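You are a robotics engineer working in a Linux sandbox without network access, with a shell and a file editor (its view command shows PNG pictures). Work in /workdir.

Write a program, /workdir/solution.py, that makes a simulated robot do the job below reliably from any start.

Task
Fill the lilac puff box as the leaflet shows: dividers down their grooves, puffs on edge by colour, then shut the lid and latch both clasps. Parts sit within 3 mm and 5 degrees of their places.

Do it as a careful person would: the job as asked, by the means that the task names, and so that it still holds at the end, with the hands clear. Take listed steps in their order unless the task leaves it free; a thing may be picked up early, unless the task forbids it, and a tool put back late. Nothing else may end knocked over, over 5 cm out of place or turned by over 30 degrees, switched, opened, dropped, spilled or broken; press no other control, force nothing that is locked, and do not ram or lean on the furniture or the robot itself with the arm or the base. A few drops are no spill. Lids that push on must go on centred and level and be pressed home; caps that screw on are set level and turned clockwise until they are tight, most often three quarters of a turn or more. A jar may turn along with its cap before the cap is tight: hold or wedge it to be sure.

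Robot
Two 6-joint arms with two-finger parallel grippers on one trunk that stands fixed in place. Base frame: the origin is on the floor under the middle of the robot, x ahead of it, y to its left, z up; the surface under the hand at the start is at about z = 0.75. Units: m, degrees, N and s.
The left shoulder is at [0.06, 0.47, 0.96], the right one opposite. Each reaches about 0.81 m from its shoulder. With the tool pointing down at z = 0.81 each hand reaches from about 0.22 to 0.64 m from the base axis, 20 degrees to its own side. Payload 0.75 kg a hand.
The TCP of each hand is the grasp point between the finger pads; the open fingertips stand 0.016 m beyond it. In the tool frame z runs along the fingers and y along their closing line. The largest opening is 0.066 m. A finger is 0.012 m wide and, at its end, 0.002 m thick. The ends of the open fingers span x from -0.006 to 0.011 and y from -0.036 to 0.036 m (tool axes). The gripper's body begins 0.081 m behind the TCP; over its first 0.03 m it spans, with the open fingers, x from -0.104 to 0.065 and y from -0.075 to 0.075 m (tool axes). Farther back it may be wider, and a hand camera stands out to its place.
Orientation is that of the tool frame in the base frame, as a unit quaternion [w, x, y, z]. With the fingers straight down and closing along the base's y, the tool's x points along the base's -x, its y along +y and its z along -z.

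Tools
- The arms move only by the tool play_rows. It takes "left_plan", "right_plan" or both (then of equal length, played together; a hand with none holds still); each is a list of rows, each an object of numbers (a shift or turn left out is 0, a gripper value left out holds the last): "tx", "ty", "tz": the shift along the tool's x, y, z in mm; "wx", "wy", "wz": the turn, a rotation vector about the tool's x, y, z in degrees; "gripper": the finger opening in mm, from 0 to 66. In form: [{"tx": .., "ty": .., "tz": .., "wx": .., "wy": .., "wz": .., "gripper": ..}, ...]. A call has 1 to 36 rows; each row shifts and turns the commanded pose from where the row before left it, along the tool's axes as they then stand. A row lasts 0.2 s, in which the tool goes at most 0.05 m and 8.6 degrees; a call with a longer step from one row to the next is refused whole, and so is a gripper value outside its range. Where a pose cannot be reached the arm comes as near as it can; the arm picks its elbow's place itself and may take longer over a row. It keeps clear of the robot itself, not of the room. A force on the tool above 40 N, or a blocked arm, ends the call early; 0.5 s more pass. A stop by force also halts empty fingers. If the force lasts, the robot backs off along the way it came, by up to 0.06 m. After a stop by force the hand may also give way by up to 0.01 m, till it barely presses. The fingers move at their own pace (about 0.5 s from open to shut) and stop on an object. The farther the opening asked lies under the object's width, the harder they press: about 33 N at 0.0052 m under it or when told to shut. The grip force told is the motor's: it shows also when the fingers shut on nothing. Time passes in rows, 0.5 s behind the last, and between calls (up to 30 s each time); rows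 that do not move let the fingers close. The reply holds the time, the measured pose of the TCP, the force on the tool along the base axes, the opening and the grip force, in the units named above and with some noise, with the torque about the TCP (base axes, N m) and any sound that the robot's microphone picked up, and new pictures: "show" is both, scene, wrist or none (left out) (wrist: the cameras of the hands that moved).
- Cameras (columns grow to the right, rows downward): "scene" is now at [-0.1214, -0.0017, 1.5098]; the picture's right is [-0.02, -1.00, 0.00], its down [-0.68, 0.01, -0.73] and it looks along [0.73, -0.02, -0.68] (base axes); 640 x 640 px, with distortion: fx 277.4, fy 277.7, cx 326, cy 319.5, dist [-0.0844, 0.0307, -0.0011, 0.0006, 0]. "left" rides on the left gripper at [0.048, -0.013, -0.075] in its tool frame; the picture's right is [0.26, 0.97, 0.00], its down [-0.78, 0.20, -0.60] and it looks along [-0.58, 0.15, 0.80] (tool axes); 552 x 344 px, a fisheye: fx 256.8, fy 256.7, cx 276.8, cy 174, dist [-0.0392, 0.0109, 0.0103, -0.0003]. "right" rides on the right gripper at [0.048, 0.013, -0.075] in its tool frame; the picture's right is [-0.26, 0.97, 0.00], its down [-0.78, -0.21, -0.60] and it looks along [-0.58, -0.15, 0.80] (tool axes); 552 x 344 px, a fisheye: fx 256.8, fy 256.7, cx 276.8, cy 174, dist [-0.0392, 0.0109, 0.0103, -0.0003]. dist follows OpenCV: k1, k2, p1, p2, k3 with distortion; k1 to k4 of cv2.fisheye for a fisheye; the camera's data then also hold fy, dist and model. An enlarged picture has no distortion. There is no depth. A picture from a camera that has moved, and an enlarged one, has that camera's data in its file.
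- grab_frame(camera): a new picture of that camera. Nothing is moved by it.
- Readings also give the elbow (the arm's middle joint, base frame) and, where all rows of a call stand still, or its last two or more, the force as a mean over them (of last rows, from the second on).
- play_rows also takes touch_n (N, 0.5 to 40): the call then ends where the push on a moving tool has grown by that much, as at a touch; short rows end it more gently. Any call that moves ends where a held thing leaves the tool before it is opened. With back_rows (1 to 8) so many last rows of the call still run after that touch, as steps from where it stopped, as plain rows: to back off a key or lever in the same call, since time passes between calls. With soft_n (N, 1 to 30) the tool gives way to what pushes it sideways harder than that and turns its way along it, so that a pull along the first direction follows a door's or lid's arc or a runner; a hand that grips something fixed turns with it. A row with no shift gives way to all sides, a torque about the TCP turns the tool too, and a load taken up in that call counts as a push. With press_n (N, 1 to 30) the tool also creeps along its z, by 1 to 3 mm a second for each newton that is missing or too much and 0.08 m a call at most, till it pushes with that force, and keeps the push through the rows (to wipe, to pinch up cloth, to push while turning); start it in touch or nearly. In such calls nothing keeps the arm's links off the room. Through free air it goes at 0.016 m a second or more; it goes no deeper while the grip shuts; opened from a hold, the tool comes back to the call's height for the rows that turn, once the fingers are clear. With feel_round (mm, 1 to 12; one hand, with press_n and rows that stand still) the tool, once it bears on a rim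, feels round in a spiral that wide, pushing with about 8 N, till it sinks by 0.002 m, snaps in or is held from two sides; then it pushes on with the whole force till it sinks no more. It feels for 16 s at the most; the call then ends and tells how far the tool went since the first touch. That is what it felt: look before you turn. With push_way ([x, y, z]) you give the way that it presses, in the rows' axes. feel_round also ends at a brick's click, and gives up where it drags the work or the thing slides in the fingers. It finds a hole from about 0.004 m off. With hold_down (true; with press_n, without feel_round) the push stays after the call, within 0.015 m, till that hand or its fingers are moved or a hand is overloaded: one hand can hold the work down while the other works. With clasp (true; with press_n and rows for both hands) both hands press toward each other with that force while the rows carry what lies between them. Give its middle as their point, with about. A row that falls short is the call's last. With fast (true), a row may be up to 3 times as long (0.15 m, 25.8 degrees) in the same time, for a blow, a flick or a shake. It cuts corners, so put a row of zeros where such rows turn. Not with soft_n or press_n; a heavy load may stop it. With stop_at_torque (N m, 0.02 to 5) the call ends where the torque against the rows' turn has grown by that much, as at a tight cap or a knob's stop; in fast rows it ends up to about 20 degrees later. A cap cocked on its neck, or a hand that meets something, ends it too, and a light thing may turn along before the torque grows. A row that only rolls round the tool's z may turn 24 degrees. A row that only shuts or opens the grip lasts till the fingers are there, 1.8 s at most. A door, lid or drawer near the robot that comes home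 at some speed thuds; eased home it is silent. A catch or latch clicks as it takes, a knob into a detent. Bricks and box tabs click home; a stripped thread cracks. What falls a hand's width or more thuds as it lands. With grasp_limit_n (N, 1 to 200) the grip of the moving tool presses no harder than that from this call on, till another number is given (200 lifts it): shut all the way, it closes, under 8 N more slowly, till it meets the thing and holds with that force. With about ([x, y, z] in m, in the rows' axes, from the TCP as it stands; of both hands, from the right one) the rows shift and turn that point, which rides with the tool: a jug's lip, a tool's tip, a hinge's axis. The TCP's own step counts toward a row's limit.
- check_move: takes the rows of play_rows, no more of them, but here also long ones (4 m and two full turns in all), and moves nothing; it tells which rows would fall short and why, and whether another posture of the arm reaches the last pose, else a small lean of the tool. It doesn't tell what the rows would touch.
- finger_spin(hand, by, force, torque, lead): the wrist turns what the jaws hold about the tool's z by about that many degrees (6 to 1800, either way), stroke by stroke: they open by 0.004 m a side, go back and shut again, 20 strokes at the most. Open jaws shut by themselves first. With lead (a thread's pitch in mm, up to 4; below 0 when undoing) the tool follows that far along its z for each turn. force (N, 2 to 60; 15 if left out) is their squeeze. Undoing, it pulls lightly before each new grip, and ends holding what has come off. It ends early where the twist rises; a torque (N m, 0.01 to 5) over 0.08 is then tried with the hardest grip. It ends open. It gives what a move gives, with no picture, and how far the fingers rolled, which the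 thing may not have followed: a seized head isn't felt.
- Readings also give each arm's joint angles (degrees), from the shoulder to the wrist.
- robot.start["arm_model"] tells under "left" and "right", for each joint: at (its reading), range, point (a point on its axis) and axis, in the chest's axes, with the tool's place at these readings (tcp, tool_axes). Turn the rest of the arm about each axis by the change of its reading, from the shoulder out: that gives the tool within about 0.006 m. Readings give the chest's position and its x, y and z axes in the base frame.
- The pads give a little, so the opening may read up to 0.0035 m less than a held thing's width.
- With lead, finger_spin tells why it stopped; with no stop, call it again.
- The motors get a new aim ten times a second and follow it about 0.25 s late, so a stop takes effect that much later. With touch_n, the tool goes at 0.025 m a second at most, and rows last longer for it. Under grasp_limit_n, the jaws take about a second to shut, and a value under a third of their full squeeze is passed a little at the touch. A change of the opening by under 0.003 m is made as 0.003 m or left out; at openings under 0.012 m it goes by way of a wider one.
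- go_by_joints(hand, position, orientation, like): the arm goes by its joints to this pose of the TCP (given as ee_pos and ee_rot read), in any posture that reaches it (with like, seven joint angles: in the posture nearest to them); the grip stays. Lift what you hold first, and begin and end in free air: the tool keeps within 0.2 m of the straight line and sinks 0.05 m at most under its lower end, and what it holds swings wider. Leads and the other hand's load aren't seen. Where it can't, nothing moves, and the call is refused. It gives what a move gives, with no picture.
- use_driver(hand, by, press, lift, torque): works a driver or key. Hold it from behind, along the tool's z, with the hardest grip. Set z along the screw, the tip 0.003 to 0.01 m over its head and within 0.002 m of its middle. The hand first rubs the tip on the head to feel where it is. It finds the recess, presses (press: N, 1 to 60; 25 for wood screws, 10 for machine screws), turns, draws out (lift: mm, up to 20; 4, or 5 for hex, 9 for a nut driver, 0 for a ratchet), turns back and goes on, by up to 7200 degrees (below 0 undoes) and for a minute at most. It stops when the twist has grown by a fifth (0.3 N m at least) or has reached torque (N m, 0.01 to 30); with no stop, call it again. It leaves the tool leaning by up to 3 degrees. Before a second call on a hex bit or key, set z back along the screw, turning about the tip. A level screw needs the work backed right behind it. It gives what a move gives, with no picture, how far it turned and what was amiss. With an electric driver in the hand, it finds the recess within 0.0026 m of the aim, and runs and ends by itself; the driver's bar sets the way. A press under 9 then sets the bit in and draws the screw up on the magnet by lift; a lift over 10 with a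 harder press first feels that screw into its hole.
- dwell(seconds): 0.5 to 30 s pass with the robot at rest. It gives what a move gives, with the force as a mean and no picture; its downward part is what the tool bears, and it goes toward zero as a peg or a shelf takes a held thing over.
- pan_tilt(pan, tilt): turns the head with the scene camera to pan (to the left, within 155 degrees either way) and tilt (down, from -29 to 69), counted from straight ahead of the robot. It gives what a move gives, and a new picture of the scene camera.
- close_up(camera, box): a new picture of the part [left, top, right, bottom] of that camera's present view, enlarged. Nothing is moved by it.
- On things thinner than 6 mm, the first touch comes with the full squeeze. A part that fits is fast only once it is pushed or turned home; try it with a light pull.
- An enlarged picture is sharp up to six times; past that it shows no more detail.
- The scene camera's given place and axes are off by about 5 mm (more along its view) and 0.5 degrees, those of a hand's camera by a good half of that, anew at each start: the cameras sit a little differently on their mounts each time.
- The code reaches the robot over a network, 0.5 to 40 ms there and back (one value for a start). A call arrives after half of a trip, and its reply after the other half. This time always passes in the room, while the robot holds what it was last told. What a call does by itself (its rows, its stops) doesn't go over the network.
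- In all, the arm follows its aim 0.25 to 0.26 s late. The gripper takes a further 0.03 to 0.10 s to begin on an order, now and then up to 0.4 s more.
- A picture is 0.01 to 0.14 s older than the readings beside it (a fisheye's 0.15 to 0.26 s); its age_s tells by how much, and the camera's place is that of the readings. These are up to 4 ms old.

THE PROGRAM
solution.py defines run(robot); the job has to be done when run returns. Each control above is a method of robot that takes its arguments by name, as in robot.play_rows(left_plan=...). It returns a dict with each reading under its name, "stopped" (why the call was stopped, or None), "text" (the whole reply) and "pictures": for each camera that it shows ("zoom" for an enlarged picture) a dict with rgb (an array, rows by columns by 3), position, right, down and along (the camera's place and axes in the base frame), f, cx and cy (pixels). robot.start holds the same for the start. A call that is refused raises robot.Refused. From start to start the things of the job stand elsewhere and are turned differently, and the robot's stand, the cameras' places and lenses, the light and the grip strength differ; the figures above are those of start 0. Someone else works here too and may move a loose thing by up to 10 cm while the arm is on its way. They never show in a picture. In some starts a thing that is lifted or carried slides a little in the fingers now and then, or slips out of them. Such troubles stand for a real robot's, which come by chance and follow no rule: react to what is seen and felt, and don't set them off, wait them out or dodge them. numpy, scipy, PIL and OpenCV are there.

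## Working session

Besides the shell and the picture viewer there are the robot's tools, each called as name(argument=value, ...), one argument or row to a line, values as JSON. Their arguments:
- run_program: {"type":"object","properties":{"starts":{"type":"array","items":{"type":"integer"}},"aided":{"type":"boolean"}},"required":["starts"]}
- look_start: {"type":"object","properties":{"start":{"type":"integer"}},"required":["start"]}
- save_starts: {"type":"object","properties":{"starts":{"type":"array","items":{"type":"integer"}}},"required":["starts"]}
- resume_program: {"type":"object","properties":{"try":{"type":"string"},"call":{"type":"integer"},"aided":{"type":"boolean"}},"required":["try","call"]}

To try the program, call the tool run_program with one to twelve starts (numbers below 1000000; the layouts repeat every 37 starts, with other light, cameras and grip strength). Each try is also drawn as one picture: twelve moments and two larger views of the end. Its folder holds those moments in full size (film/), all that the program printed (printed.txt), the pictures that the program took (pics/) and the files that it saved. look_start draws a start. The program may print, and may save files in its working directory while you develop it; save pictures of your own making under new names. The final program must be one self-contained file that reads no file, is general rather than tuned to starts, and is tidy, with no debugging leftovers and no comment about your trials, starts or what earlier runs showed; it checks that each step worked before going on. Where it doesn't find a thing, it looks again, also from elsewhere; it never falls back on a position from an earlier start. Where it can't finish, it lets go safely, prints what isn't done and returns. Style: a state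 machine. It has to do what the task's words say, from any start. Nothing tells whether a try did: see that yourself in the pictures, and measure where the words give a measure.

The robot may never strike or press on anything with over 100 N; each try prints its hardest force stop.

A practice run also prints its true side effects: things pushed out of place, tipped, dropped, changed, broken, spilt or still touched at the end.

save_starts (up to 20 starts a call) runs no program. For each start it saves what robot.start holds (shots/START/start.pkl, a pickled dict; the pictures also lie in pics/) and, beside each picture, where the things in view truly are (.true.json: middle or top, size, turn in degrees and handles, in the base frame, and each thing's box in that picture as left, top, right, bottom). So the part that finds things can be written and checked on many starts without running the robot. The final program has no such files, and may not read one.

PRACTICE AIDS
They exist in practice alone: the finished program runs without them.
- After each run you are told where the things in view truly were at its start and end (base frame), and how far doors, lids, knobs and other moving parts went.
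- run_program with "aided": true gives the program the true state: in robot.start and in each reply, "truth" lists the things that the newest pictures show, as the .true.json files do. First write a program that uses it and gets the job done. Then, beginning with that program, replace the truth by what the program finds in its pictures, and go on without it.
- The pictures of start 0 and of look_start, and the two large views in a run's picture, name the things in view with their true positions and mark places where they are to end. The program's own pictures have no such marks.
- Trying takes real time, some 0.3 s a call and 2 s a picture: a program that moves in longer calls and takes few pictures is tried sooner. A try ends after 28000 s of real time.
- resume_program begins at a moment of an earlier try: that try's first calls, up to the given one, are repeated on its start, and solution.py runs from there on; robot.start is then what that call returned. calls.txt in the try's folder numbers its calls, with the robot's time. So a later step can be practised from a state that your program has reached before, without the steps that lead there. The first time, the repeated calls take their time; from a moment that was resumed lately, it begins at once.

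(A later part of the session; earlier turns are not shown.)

View /workdir/v/a.png

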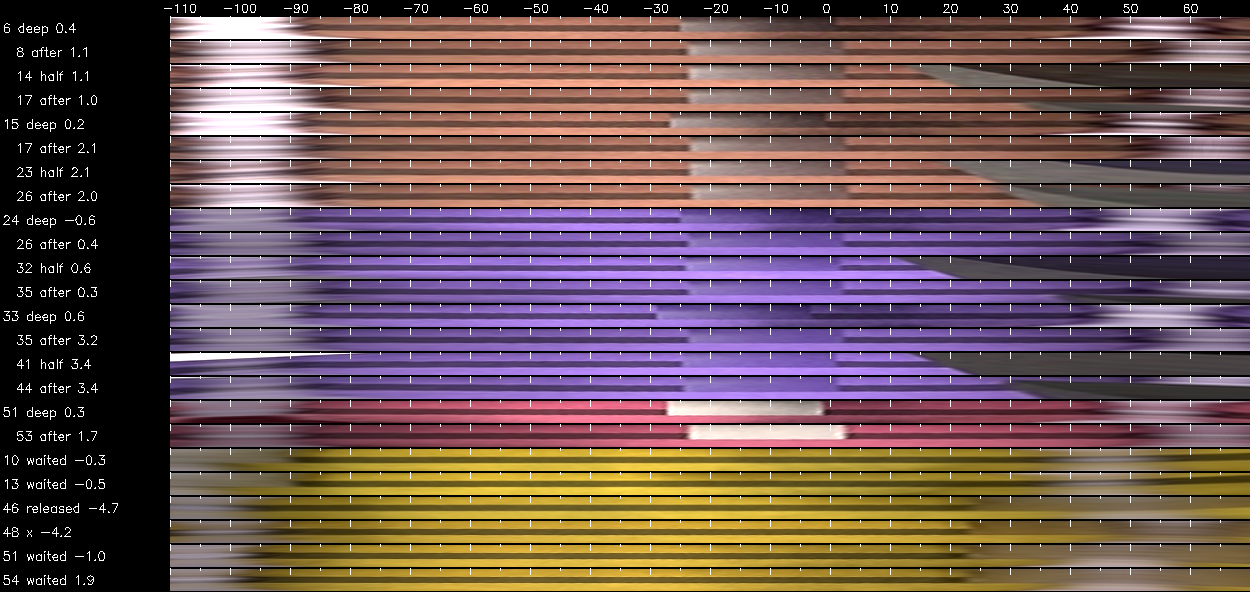

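```bash
cd /workdir && wc -l src/*.py && cat build.sh && cat src/geo.py
```

```text
  202 src/arm.py
   63 src/dbg.py
   49 src/dev_arm.py
  223 src/geo.py
   15 src/kin_test.py
  257 src/things.py
  176 src/track.py
   42 src/x1.py
   26 src/x2.py
   58 src/x3.py
   66 src/x4.py
   77 src/x5.py
 1254 total
#!/bin/bash
cd /workdir; cat src/geo.py src/track.py src/things.py src/arm.py $(for f in "$@"; do echo src/$f.py; done) > solution.py; python -m py_compile solution.py
from functools import cached_property

import cv2
import numpy as np
from scipy.spatial.transform import Rotation as Rot

# ---------------------------------------------------------------- rigid motions

def rot(axis, degrees):
    return Rot.from_euler(axis, degrees, degrees=True).as_matrix()


def pose(R=np.eye(3), p=(0, 0, 0)):
    T = np.eye(4)
    T[:3, :3] = R
    T[:3, 3] = p
    return T


def shift(x=0.0, y=0.0, z=0.0):
    return pose(p=(x, y, z))


def turn(axis, degrees):
    return pose(rot(axis, degrees))


def inv(T):
    return pose(T[:3, :3].T, -T[:3, :3].T @ T[:3, 3])


def apply(T, points):
    return np.asarray(points, float) @ T[:3, :3].T + T[:3, 3]


def from_vec(v):
    """Pose from three shifts (m) and a rotation vector (rad)."""
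    return pose(Rot.from_rotvec(v[3:6]).as_matrix(), v[:3])


def to_vec(T):
    return np.r_[T[:3, 3], Rot.from_matrix(T[:3, :3]).as_rotvec()]


def yaw_of(T):
    return float(np.degrees(np.arctan2(-T[0, 1], T[1, 1])))


def flat_pose(x, y, z, yaw):
    return pose(rot('z', yaw), (x, y, z))


def unit(v):
    v = np.asarray(v, float)
    return v / np.linalg.norm(v, axis=-1, keepdims=True)


DOWN = pose(np.diag([-1.0, 1.0, -1.0]))

# ---------------------------------------------------------------- arm kinematics

SIDE = {'left': 1.0, 'right': -1.0}
UPPER_ARM = (0.05955, 0.3)
FOREARM = 0.3
HAND = 0.1998
JOINT_LOW = np.radians([-175, -104, 2, -175, -105, -175])
JOINT_HIGH = np.radians([175, 70, 178, 175, 126, 175])


def shoulder(name):
    return np.array([0.06, 0.47 * SIDE[name], 0.96])


def forward(name, q):
    c, s = np.cos(q), np.sin(q)
    rz = lambda i: np.array([[c[i], -s[i], 0], [s[i], c[i], 0], [0, 0, 1]])
    ry = lambda i: np.array([[c[i], 0, s[i]], [0, 1, 0], [-s[i], 0, c[i]]])
    upper = rz(0) @ ry(1)
    fore = upper @ ry(2)
    tool = fore @ rz(3) @ ry(4) @ rz(5)
    p = shoulder(name) + upper @ [UPPER_ARM[0], 0, UPPER_ARM[1]] + FOREARM * fore[:, 2] + HAND * tool[:, 2]
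    return pose(tool, p)


def wrist_reach(name, T):
    return float(np.linalg.norm(T[:3, 3] - HAND * T[:3, 2] - shoulder(name)))


def inverse(name, T):
    """Joint angles (elbow up, wrist bent down) for a tool pose, or None."""
    w = T[:3, 3] - HAND * T[:3, 2] - shoulder(name)
    upper, bend = np.hypot(*UPPER_ARM), np.arctan2(*UPPER_ARM)
    r, d = np.hypot(w[0], w[1]), np.linalg.norm(w)
    c = (d * d - upper ** 2 - FOREARM ** 2) / (2 * upper * FOREARM)
    if abs(c) > 1:
        return None
    elbow = np.arccos(c)
    q = np.zeros(6)
    q[0] = np.arctan2(w[1], w[0])
    q[1] = np.arctan2(r, w[2]) - np.arctan2(FOREARM * np.sin(elbow), upper + FOREARM * c) - bend
    q[2] = elbow + bend
    M = (rot('z', np.degrees(q[0])) @ rot('y', np.degrees(q[1] + q[2]))).T @ T[:3, :3]
    q[3] = np.arctan2(M[1, 2], M[0, 2])
    q[4] = np.arccos(np.clip(M[2, 2], -1, 1))
    q[5] = np.arctan2(M[2, 1], -M[2, 0])
    return q if np.all(q > JOINT_LOW) and np.all(q < JOINT_HIGH) else None

# ---------------------------------------------------------------- pictures

class View:
    """A picture with its camera model; T is the camera's pose as the robot reads it."""

    def __init__(self, picture, cast=None):
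        self.cast = cast
        self.rgb = picture['rgb']
        self.h, self.w = self.rgb.shape[:2]
        axes = np.column_stack([picture[k] for k in ('right', 'down', 'along')])
        u, _, vt = np.linalg.svd(axes)
        self.T = pose(u @ vt, picture['position'])
        self.f = np.array([picture['f'], picture.get('fy', picture['f'])], float)
        self.c = np.array([picture['cx'], picture['cy']], float)
        self.model = picture.get('model')
        self.dist = np.array(picture.get('dist', ()), float)

    def distort(self, xy):
        r2 = np.sum(xy * xy, -1, keepdims=True)
        k = self.dist
        if self.model == 'fisheye':
            r = np.sqrt(r2) + 1e-12
            t = np.arctan(r)
            return xy / r * t * (1 + t * t * (k[0] + t * t * (k[1] + t * t * (k[2] + t * t * k[3]))))
        if self.model and len(k):
            x, y = xy[..., :1], xy[..., 1:]
            skew = np.concatenate([2 * k[2] * x * y + k[3] * (r2 + 2 * x * x),
                                   k[2] * (r2 + 2 * y * y) + 2 * k[3] * x * y], -1)
            return xy * (1 + r2 * (k[0] + r2 * (k[1] + r2 * k[4]))) + skew
        return xy

    def pixels(self, points):
        """Pixels of points that are given in the camera's own frame."""
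        points = np.asarray(points, float)
        return self.distort(points[..., :2] / np.maximum(points[..., 2:], 1e-3)) * self.f + self.c

    def project(self, points):
        return self.pixels(apply(inv(self.T), points))

    def rays(self, uv):
        """Directions of pixels in the camera's own frame."""
        want = (np.asarray(uv, float) - self.c) / self.f
        xy = want.copy()
        if self.model:
            for _ in range(30):
                gain = 1 + np.sum(xy * xy, -1, keepdims=True) if self.model == 'fisheye' else 1
                xy = xy + (want - self.distort(xy)) * np.sqrt(gain)
        return np.concatenate([xy, np.ones_like(xy[..., :1])], -1)

    def on_plane(self, uv, z):
        d = self.rays(uv) @ self.T[:3, :3].T
        return self.T[:3, 3] + d * (z - self.T[2, 3]) / d[..., 2:]

    @cached_property
    def smooth(self):
        return cv2.GaussianBlur(self.rgb.astype(np.float32), (0, 0), 0.7)

    @cached_property
    def white(self):
        """The colour of the pale table top."""
        rgb = self.smooth[::4, ::4].reshape(-1, 3) + 1
        top = rgb.max(1)
        pale = rgb[rgb.min(1) > 0.8 * top]
        pale = pale if len(pale) > 100 else rgb
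        pale = pale[pale.max(1) >= np.percentile(pale.max(1), 60)]
        if self.cast is not None:
            return self.cast * np.median(pale[:, 1]) / self.cast[1]
        blue = pale[:, 2] / pale[:, 1]
        return np.median(pale[blue <= np.percentile(blue, 60)], 0)

    @cached_property
    def grey(self):
        """Brightness, with the table at 1."""
        return (self.smooth / self.white).max(2)

    @cached_property
    def hidden(self):
        """Where the black robot covers the picture."""
        rgb = self.smooth / self.white
        dark = (self.grey < 0.42) & (self.grey - rgb.min(2) < 0.2 * self.grey + 0.03)
        dark = cv2.morphologyEx(dark.astype(np.uint8), cv2.MORPH_OPEN, np.ones((5, 5), np.uint8))
        return cv2.dilate(dark, np.ones((5, 5), np.uint8)) > 0

    @cached_property
    def logs(self):
        return np.log(self.smooth / self.white + 0.025).astype(np.float32)

    @cached_property
    def hue(self):
        """Logarithms of red and of blue over green, zero on the table."""
        return self.logs[..., [0, 2]] - self.logs[..., 1:2]

    @cached_property
    def tint(self):
        return np.where(self.hidden[..., None], np.float32('nan'), self.hue)

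    @cached_property
    def shade(self):
        shade = np.log(self.grey + 0.025).astype(np.float32)
        shade[self.hidden] = np.nan
        return shade

    @cached_property
    def lilac(self):
        return np.ascontiguousarray(self.tint[..., 1])

    @cached_property
    def plastic(self):
        """The lilac tint, unknown on things of a strong colour."""
        strong = (np.linalg.norm(self.hue - np.float32([0.04, 0.1]), axis=2) > 0.27).astype(np.uint8)
        strong = cv2.dilate(cv2.morphologyEx(strong, cv2.MORPH_OPEN, np.ones((3, 3), np.uint8)), np.ones((5, 5), np.uint8))
        return np.where(strong > 0, np.float32('nan'), self.lilac)

    @cached_property
    def wood(self):
        return self.tint[..., 0] - self.tint[..., 1]
```

```bash
cd /workdir && cat src/track.py src/things.py
```

```text
# ---------------------------------------------------------------- fitting line models to pictures

RANDOM = np.random.default_rng(0)


def sample(image, uv, border=np.nan):
    uv = np.asarray(uv, np.float32)
    flat = uv.reshape(uv.shape[0], -1, 2)
    out = cv2.remap(image, flat[..., 0], flat[..., 1], cv2.INTER_LINEAR,
                    borderMode=cv2.BORDER_CONSTANT, borderValue=(border,) * 4)
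    return out.reshape(uv.shape[:-1] + image.shape[2:])


def line_points(a, b, spacing):
    """Points along a straight piece, each with the piece's direction."""
    a, b = np.asarray(a, float), np.asarray(b, float)
    n = max(1, int(round(np.linalg.norm(b - a) / spacing)))
    s = (np.arange(n)[:, None] + 0.5) / n
    return np.hstack([a + s * (b - a), np.tile(unit(b - a), (n, 1))])


def profiles(view, image, points, tangents, reach, step=0.5, along=2.0):
    """Picture values across model lines (camera frame): pixels, normals, offsets, values."""
    uv = view.pixels(points)
    t = unit(view.pixels(points + 1e-4 * tangents) - uv + 1e-9)
    n = np.column_stack([-t[:, 1], t[:, 0]])
    offsets = np.arange(-reach, reach + step / 2, step)
    grid = uv[:, None] + offsets[None, :, None] * n[:, None]
    values = np.mean([sample(image, grid + s * along * t[:, None]) for s in (-1, -0.5, 0, 0.5, 1)], 0)
    return uv, n, offsets, values


def window_mean(values, offsets, low, high):
    """Means of each profile over [offset + low, offset + high]; low and high are per profile."""
    step = offsets[1] - offsets[0]
    bad = np.isnan(values)
    stack = np.dstack([np.cumsum(np.where(bad, 0, values), 1), np.cumsum(bad, 1)]).astype(np.float32)
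    rows = np.arange(len(values))[:, None] + np.zeros(len(offsets))

    def at(d):
        return sample(stack, np.dstack([np.arange(len(offsets)) - 0.5 + d[:, None] / step, rows]))

    total = at(high) - at(low)
    return np.where(total[..., 1] < 0.01, total[..., 0] * step / (high - low)[:, None], np.nan)


def find_ridges(view, image, T, lines, width, reach, faint):
    """How well a bright line shows at each distance from the model's lines."""
    points, tangents = apply(T, lines[:, :3]), lines[:, 3:6] @ T[:3, :3].T
    w = np.clip(width * view.f[0] / np.maximum(points[:, 2], 0.02), 1.5, 30)
    side = np.maximum(w / 2, 1.5)
    uv, n, offsets, values = profiles(view, image, points, tangents, np.ceil(reach + w.max() + 3))
    middle = window_mean(values, offsets, -w / 2, w / 2)
    before = window_mean(values, offsets, -w / 2 - side, -w / 2)
    after = window_mean(values, offsets, w / 2, w / 2 + side)
    score = np.sqrt(np.clip(middle - before, 0, None) * np.clip(middle - after, 0, None))
    return evidence(lines, uv, n, score[:, np.abs(offsets) <= reach] / faint)


def find_steps(view, image, T, lines, reach, faint):
    """How much the value rises toward the side that columns 6 to 8 name; of colours, how much they differ."""
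    points, tangents = apply(T, lines[:, :3]), lines[:, 3:6] @ T[:3, :3].T
    uv, n, offsets, values = profiles(view, image, points, tangents, np.ceil(reach + 5))
    w = np.full(len(points), 2.0)
    rises = [window_mean(v, offsets, 0 * w, w) - window_mean(v, offsets, -w, 0 * w)
             for v in np.atleast_3d(values).transpose(2, 0, 1)]
    if image.ndim == 3:
        score = np.linalg.norm(rises, axis=0)
    else:
        inward = view.pixels(points + 1e-4 * lines[:, 6:9] @ T[:3, :3].T) - uv
        score = rises[0] * np.sign(np.sum(inward * n, 1))[:, None]
    return evidence(lines, uv, n, score[:, np.abs(offsets) <= reach] / faint)


def evidence(lines, uv, n, score):
    """A row for each model point in view: the point, its pixel, its normal, then scores by half pixels."""
    rows = np.column_stack([lines[:, :3], uv, n, np.clip(np.nan_to_num(score), 0, None)])
    return rows[np.isfinite(score[:, score.shape[1] // 2])]


def best_peaks(rows):
    """A row for each model point: the point, the pixel of its best peak, the normal, a weight."""
    score = rows[:, 7:]
    offsets = (np.arange(score.shape[1]) - score.shape[1] // 2) / 2
    inner = score[:, 1:-1]
    peak = (inner >= score[:, :-2]) & (inner > score[:, 2:])
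    k = np.argmax(peak * inner * (1 - 0.3 * (offsets[1:-1] / offsets[-1]) ** 2), 1) + 1
    i = np.arange(len(score))
    a, b, c = score[i, k - 1], score[i, k], score[i, k + 1]
    found = peak[i, k - 1] & (b > 1)
    place = found * (offsets[k] + 0.25 * (a - c) / np.minimum(a - 2 * b + c, -1e-9))
    return np.column_stack([rows[:, :3], rows[:, 3:5] + place[:, None] * rows[:, 5:7], rows[:, 5:7],
                            found * np.clip(b / 4, 0, 1)])


def misses(view, T, found):
    return np.sum((view.pixels(apply(T, found[:, :3])) - found[:, 3:5]) * found[:, 5:7], 1)


def slopes(function, x):
    value = function(x)
    return value, np.stack([(function(x + 1e-6 * e) - value) / 1e-6 for e in np.eye(len(x))], -1)


def draw_steps(J, sigma, spread, count):
    """Random steps, the first of them zero, that move a model's pixels by about spread."""
    cover = np.linalg.inv(J.T @ J * (3 / len(J) / spread ** 2) + np.diag(1 / sigma ** 2))
    steps = RANDOM.normal(size=(count, len(sigma))) @ np.linalg.cholesky(cover).T
    steps[0] = 0
    return steps


class Fit:
    """Fits numbers x, known to within sigma, so that a model at place(x) meets its edges in a view."""

    def __init__(self, view, edges, place, sigma, reach, start=None):
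        self.view, self.edges, self.place, self.sigma = view, edges, place, sigma
        self.x = np.zeros(len(sigma)) if start is None else start
        while reach > 4:
            self.scan(reach)
            reach = np.ceil(reach / 2.5)
        for reach in (4, 3, 2.5):
            self.refine(reach)
        self.T = place(self.x)
        self.met = (np.abs(misses(view, self.T, self.found)) < 1.0) & (self.found[:, 7] > 0)
        self.count = int(self.met.sum())
        self.share = self.count / max(len(self.found), 1)

    def scan(self, reach):
        """Draws ever closer rounds of trials that gather the most edge strength."""
        rows = self.edges(self.view, self.place(self.x), reach)
        if len(rows) < 6:
            return
        J = slopes(lambda x: misses(self.view, self.place(x), rows), self.x)[1]
        strength = np.clip(rows[:, 7:] / 4, 0, 1).astype(np.float32)
        middle, step = strength.shape[1] // 2, np.zeros(len(self.x))
        for spread in reach * np.array([0.5, 0.5, 0.3, 0.2, 0.1, 0.05]):
            scores = cv2.GaussianBlur(strength, (0, 0), 0.5 + spread / 3, sigmaY=1e-3)
            scores[:, [0, -1]] = 0
            trials = step + draw_steps(J, self.sigma, spread, 1500)
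            at = np.clip(np.rint(2 * trials @ J.T).astype(int) + middle, 0, 2 * middle)
            gathered = scores[np.arange(len(J)), at].sum(1)
            step = trials[np.argmax(gathered - 0.3 * np.sum(((self.x + trials) / self.sigma) ** 2, 1))]
        self.x = self.x + step

    def refine(self, reach):
        self.found = found = best_peaks(self.edges(self.view, self.place(self.x), reach))
        prior = 1 / (2 * self.sigma) ** 2
        for _ in range(3):
            r, J = slopes(lambda x: misses(self.view, self.place(x), found), self.x)
            w = found[:, 7] / (1 + (r / (reach / 2.5)) ** 2) ** 2
            self.cover = np.linalg.inv(J.T @ (J * w[:, None]) + np.diag(prior))
            self.x = self.x - self.cover @ (J.T @ (w * r) + prior * self.x)

    def doubt(self, function):
        """The largest standard error of a point that depends on the fitted numbers."""
        J = slopes(function, self.x)[1]
        return float(np.sqrt(np.linalg.eigvalsh(J @ self.cover @ J.T).max()))


def search(view, thing, place, sigma, count):
    """Draws trials of numbers x for the best cover of a thing's colour patch: x and a score up to 1."""
    colouring = np.nan_to_num(thing.colouring(view) - 0.5).astype(np.float32)
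    x = np.zeros(len(sigma))
    for spread in (60, 30, 15, 8, 4):
        points, signs = thing.patch(inv(place(x))[:3, 3])
        uv, J = slopes(lambda x: view.pixels(apply(place(x), points)), x)
        near = np.all(np.abs(uv - [view.w / 2, view.h / 2]) < 0.6 * view.w, 1) & (apply(place(x), points)[:, 2] > 0.03)
        if near.sum() < 10:
            return x, 0.0
        steps = draw_steps(J[near].reshape(-1, len(x)), sigma, spread, count)
        blurred = cv2.GaussianBlur(colouring, (0, 0), 1 + spread / 15)
        scores = sample(blurred, uv[near] + np.tensordot(steps, J[near], (1, 2)), 0.0) @ signs[near]
        x = x + steps[np.argmax(scores - 0.001 * np.sum(((x + steps) / sigma) ** 2, 1))]
    return x, scores.max()

# ---------------------------------------------------------------- the things, in their own frames

TABLE = 0.75
GROOVES = [0.088, 0.044, 0.0, -0.044, -0.088]
PUFF_RADIUS = 0.027
PUFF_TINTS = {'brown': (0.40, -0.21), 'purple': (0.28, 0.64), 'pink': (0.73, 0.23),
              'yellow': (0.20, -1.27), 'green': (-0.60, -0.44), 'blue': (-0.50, 0.30)}
HINGE = shift(0.053, 0, 0.0582)


def edge_points(a, b, inward, spacing):
    side = line_points(a, b, spacing)
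    return np.hstack([side, np.tile(inward, (len(side), 1))])


def frame_lines(half_x, half_y, z, gap, spacing):
    """The four straight sides of a level rectangle, with inward directions."""
    sides = [((s * half_x, gap - half_y, z), (s * half_x, half_y - gap, z), (-s, 0, 0)) for s in (-1, 1)]
    sides += [((gap - half_x, s * half_y, z), (half_x - gap, s * half_y, z), (0, -s, 0)) for s in (-1, 1)]
    return np.vstack([edge_points(*side, spacing) for side in sides])


def moved_lines(T, lines):
    return np.hstack([apply(T, lines[:, :3])] + [lines[:, k:k + 3] @ T[:3, :3].T for k in range(3, lines.shape[1], 3)])


def lid_pose(angle):
    return HINGE @ turn('y', angle) @ inv(HINGE)


def stepped_outline(eye, steps):
    """The outline of a stack of slabs; steps are (half x, half y, z) of their edges."""
    lines = []
    for axis, s in ((0, -1), (0, 1), (1, -1), (1, 1)):
        step = max(steps, key=lambda e: (e[axis] - s * eye[axis]) / (eye[2] - e[2]))
        a, b, inward = np.array(step, float), np.array(step, float), np.zeros(3)
        a[axis] = b[axis] = s * step[axis]
        b[1 - axis] -= 0.004
        a[1 - axis] = -b[1 - axis]
        inward[axis] = -s
        lines.append(edge_points(a, b, inward, 0.006))
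    return np.vstack(lines)


def band_lines(eye, centre, count=48):
    """The part of a puff's dark band that faces the eye; the puff's axis is y."""
    a = np.linspace(0, 2 * np.pi, count, endpoint=False)
    out = np.column_stack([np.cos(a), 0 * a, np.sin(a)])
    points = centre + PUFF_RADIUS * out
    lines = np.hstack([points, np.column_stack([-np.sin(a), 0 * a, np.cos(a)])])
    return lines[np.sum(unit(eye - points) * out, 1) > 0.4]


PUFF_SHAPE = (0.0222, 0.0045, 0.008)


def puff_outline(eye, count=56):
    """Points, directions and inward normals of a puff's outline as the eye sees it."""
    flat, round_, half = PUFF_SHAPE
    sight = unit(-eye)
    u = unit(np.cross(sight, [1e-3, 1, 0]))
    a = np.linspace(0, 2 * np.pi, 720, endpoint=False)[:, None]
    across = np.cos(a) * u + np.sin(a) * np.cross(sight, u)
    n = across
    for _ in range(4):
        stretched = n * [round_, half, round_]
        points = flat * unit(n * [1, 0, 1] + 1e-9) + unit(stretched) * [round_, half, round_]
        size = np.sum(points * across, 1) / (np.linalg.norm(eye) + points @ sight)
        n = unit(across - size[:, None] * sight)
    seen = (points - eye) / ((points - eye) @ sight)[:, None]
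    run = np.r_[0, np.cumsum(np.linalg.norm(np.diff(seen, axis=0), axis=1))]
    run = run / run[-1] + 1.5 * a[:, 0] / (2 * np.pi)
    at = np.linspace(0, run[-1], count, endpoint=False)
    points, n = (np.column_stack([np.interp(at, run, c) for c in v.T]) for v in (points, n))
    return np.hstack([points, unit(np.cross(n, points - eye)), -n])


class Divider:
    name = 'divider'
    play = np.r_[0.002, 0.0003, 0.0015, np.radians([0.5, 1.5, 0.4])]
    half = np.array([0.0465, 0.00115, 0.027])

    def form(self, x):
        return from_vec(x)

    def edges(self, view, T, reach):
        eye, (x, y, z) = inv(T)[:3, 3], self.half
        s = np.sign(eye[1])
        sides = [((0.005 - x, d, z), (x - 0.005, d, z), 0.003) for d in (-y, y)]
        sides += [((0.002 - x, s * y, -z), (x - 0.002, s * y, -z), 0.003)]
        for end in (-x, x):
            sides.append(((end, s * y, 0.002 - z), (end, s * y, z - 0.005), 0.002))
            if eye[0] / end > 1.1:
                sides.append(((end, -s * y, 0.002 - z), (end, -s * y, z - 0.005), 0.002))
                sides.append(((end, -y / 3, -z), (end, y / 3, -z), 0.0002))
        lines = np.vstack([line_points(*side) for side in sides])
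        return find_steps(view, np.dstack([3 * view.tint, view.shade]), T, lines, reach, 0.04)


class Puff:
    """A foam disc whose axis is y; a grip makes it thinner."""
    play = np.r_[0.002, 0.0007, 0.002, np.radians([1.5, 0.01, 1.5]), 0.1]

    def __init__(self, colour):
        self.colour, self.name, self.squash = colour, colour + ' puff', 1.0

    def form(self, x):
        return from_vec(x) @ np.diag([1, self.squash + x[6], 1, 1])

    def likeness(self, view):
        want = np.float32(PUFF_TINTS[self.colour])
        size = np.linalg.norm(want)
        along, across = view.hue @ want / size, view.hue @ (want[::-1] * np.float32([1, -1])) / size
        return (np.minimum(along, size) - np.minimum(np.abs(across), 0.5)) / size

    def edges(self, view, T, reach):
        eye = np.linalg.inv(T)[:3, 3]
        outline = find_steps(view, self.likeness(view), T, puff_outline(eye), reach, 0.05)
        band = find_ridges(view, -view.logs.max(2), T, band_lines(eye, np.zeros(3), 72), 0.002, reach, 0.08)
        return np.vstack([outline, band])


def patch_of(outline, margin):
    """Points just inside and just outside an outline, with their signs."""
    points = [outline[::3, :3] + d * margin * outline[::3, 6:9] for d in (1, 3, -1, -3)]
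    return np.vstack(points), np.repeat([1, 1, -1, -1], len(points[0])) / (2 * len(points[0]))


def finger_lines(eye, opening):
    """The outline of both fingertips in the tool frame, with inward directions."""
    lines = []
    for s in (-1, 1):
        y = s * (opening / 2 - 0.00013)
        near, far = np.array([0.0088, y + s * 0.0017, 0.0164]), np.array([-0.0012, y, 0.0164])
        pieces = [(near, near + 0.026 * np.array([0.189, s * 0.459, -1]), (-1, 0, 0))]
        if s * (y - eye[1]) > 0.004:
            pieces += [(far, far + 0.026 * np.array([-0.354, s * 0.097, -1]), (0, s, 0)),
                       (far + [0.001, 0, 0], far + [0.009, 0, 0], (0, s, 0))]
        lines += [edge_points(a, b, inward, np.linalg.norm(b - a) / 12)[1:] for a, b, inward in pieces]
    return np.vstack(lines)


class Box:
    name = 'box'
    turns = range(-75, 76, 15)

    def __init__(self):
        self.pose, self.lid, self.dividers = None, 180.0, set()
        rim, lid_rim = frame_lines(0.0489, 0.13315, 0.0565, 0.007, 0.004), frame_lines(0.0489, 0.1332, 0.06015, 0.007, 0.007)
        self.rim, self.lid_rim = (lines[self.plain(lines)] for lines in (rim, lid_rim))
        self.ribs = np.vstack([line_points((x, y + d, 0.005), (x, y + d, 0.045), 0.007)
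                               for x in (-0.0446, 0.0446) for y in GROOVES for d in (-0.003, 0.003)])

    @staticmethod
    def plain(lines):
        """Which points of a rim are clear of the catches and the hinges."""
        x, y = lines[:, 0], np.abs(lines[:, 1])
        catch = (x < -0.048) & (np.abs(y - 0.075) < 0.016)
        hinge = (x > 0.048) & ((y < 0.012) | (np.abs(y - 0.096) < 0.012))
        return ~catch & ~hinge

    def colouring(self, view):
        return np.clip(view.lilac / 0.09, 0, 1) * (np.abs(view.tint[..., 0] - 0.05) < 0.15)

    def patch(self, eye):
        body = stepped_outline(eye, [(0.05, 0.134, 0.0), (0.05, 0.134, 0.058)])
        if self.lid > 150:
            lid = stepped_outline(eye - [0.106, 0, 0], [(0.05, 0.134, 0.047), (0.05, 0.134, 0.058)])
            body = np.vstack([body[body[:, 6] >= 0], moved_lines(shift(0.106), lid[lid[:, 6] <= 0])])
        return patch_of(body, 0.006)

    def edges(self, view, T, reach):
        eye = inv(T)[:3, 3]
        outside = np.sum((eye - self.rim[:, :3]) * -self.rim[:, 6:9], 1)
        grazing = np.abs(outside) < 0.25 * (eye[2] - 0.0565)
        lines = np.vstack([self.rim[~grazing], moved_lines(lid_pose(self.lid), self.lid_rim)])
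        found = [find_ridges(view, view.plastic, T, lines, 0.0035, reach, 0.015)]
        if grazing.any():
            clean = self.rim[grazing]
            clean[:, 6:9] *= np.where(outside[grazing] > 0, -1, 1)[:, None]
            clean[:, :3] -= 0.00183 * clean[:, 6:9]
            found.append(find_steps(view, view.plastic, T, clean, reach, 0.012))
        sight = np.abs(eye - self.ribs[:, :3])
        ribs = self.ribs[(sight[:, 1] < 0.7 * sight[:, 0]) & (sight[:, 0] > 0.3 * sight[:, 2])]
        if len(ribs) and view.f[0] / np.linalg.norm(eye) > 1200:
            found.append(find_ridges(view, view.plastic, T, ribs, 0.0018, reach, 0.012))
        if self.dividers:
            tops = [line_points((-0.036, GROOVES[k], 0.058), (0.036, GROOVES[k], 0.058), 0.012) for k in self.dividers]
            found.append(find_ridges(view, view.shade, T, np.vstack(tops), 0.0023, reach, 0.06))
        return np.vstack(found)


class Stand:
    """A stepped wooden plate with slots."""
    turns = range(-75, 91, 15)

    def __init__(self):
        self.pose, self.full = None, set(range(len(self.slots)))

    def colouring(self, view):
        strength = np.linalg.norm(view.tint, axis=2)
        return np.clip(np.maximum(view.wood / 0.25, strength / 0.2 - 1.5), 0, 1)

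    def patch(self, eye):
        return patch_of(stepped_outline(eye, self.steps), 0.005)

    def edges(self, view, T, reach):
        plate = find_steps(view, view.wood, T, stepped_outline(inv(T)[:3, 3], self.steps), reach, 0.05)
        return np.vstack([plate, self.contents(view, T, reach)]) if self.full else plate


class Rack(Stand):
    name = 'rack'
    steps = [(0.0695, 0.1093, 0.0), (0.0695, 0.1093, 0.008), (0.0595, 0.098, 0.02)]
    slots = [np.array([0.0, y, 0.035]) for y in (0.076, 0.038, 0.0, -0.038, -0.076)]

    def contents(self, view, T, reach):
        tops = [line_points(self.slots[k] + [-0.042, 0, 0.027], self.slots[k] + [0.042, 0, 0.027], 0.006)
                for k in self.full]
        return find_ridges(view, view.shade, T, np.vstack(tops), 0.002, reach, 0.06)


class Tray(Stand):
    name = 'tray'
    steps = [(0.1215, 0.1092, 0.0), (0.1215, 0.1092, 0.008), (0.1115, 0.099, 0.02)]
    slots = [np.array([x, y, 0.035]) for x in (-0.08, 0.0, 0.08) for y in (0.078, 0.026, -0.026, -0.078)]

    def contents(self, view, T, reach):
        bands = np.vstack([band_lines(inv(T)[:3, 3], self.slots[k], 36) for k in self.full])
        return find_ridges(view, -view.shade, T, bands[bands[:, 2] > 0.025], 0.003, reach, 0.08)


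def planar(x):
    return flat_pose(x[0], x[1], 0, np.degrees(x[2]))


def find_on_table(view, thing):
    """The thing's pose on the table from a picture of the head camera, or None."""
    xs, ys = np.arange(0.1, 0.8, 0.01), np.arange(-0.7, 0.7, 0.01)
    grid = np.dstack(np.meshgrid(xs, ys, indexing='ij') + (np.full((len(xs), len(ys)), TABLE + 0.02),))
    amount = cv2.GaussianBlur(np.nan_to_num(sample(thing.colouring(view), view.project(grid))), (0, 0), 5)
    trials = []
    for _ in range(3):
        centre = grid[np.unravel_index(amount.argmax(), amount.shape)]
        amount[np.linalg.norm(grid - centre, axis=2) < 0.17] = 0
        for yaw in thing.turns:
            seed = flat_pose(centre[0], centre[1], TABLE, yaw)
            x, score = search(view, thing, lambda x: inv(view.T) @ seed @ planar(x), np.array([0.04, 0.03, 0.1]), 500)
            trials.append((score, seed @ planar(x)))
    best = None
    for score, seed in sorted(trials, key=lambda t: -t[0])[:4]:
        fit = Fit(view, thing.edges, lambda x: inv(view.T) @ seed @ planar(x) @ shift(z=x[3]),
                  np.array([0.01, 0.01, 0.05, 0.002]), 8)
        if score > 0.45 and fit.share > 0.2 and (best is None or fit.count > best[0]):
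            best = fit.count, seed @ planar(fit.x)
```

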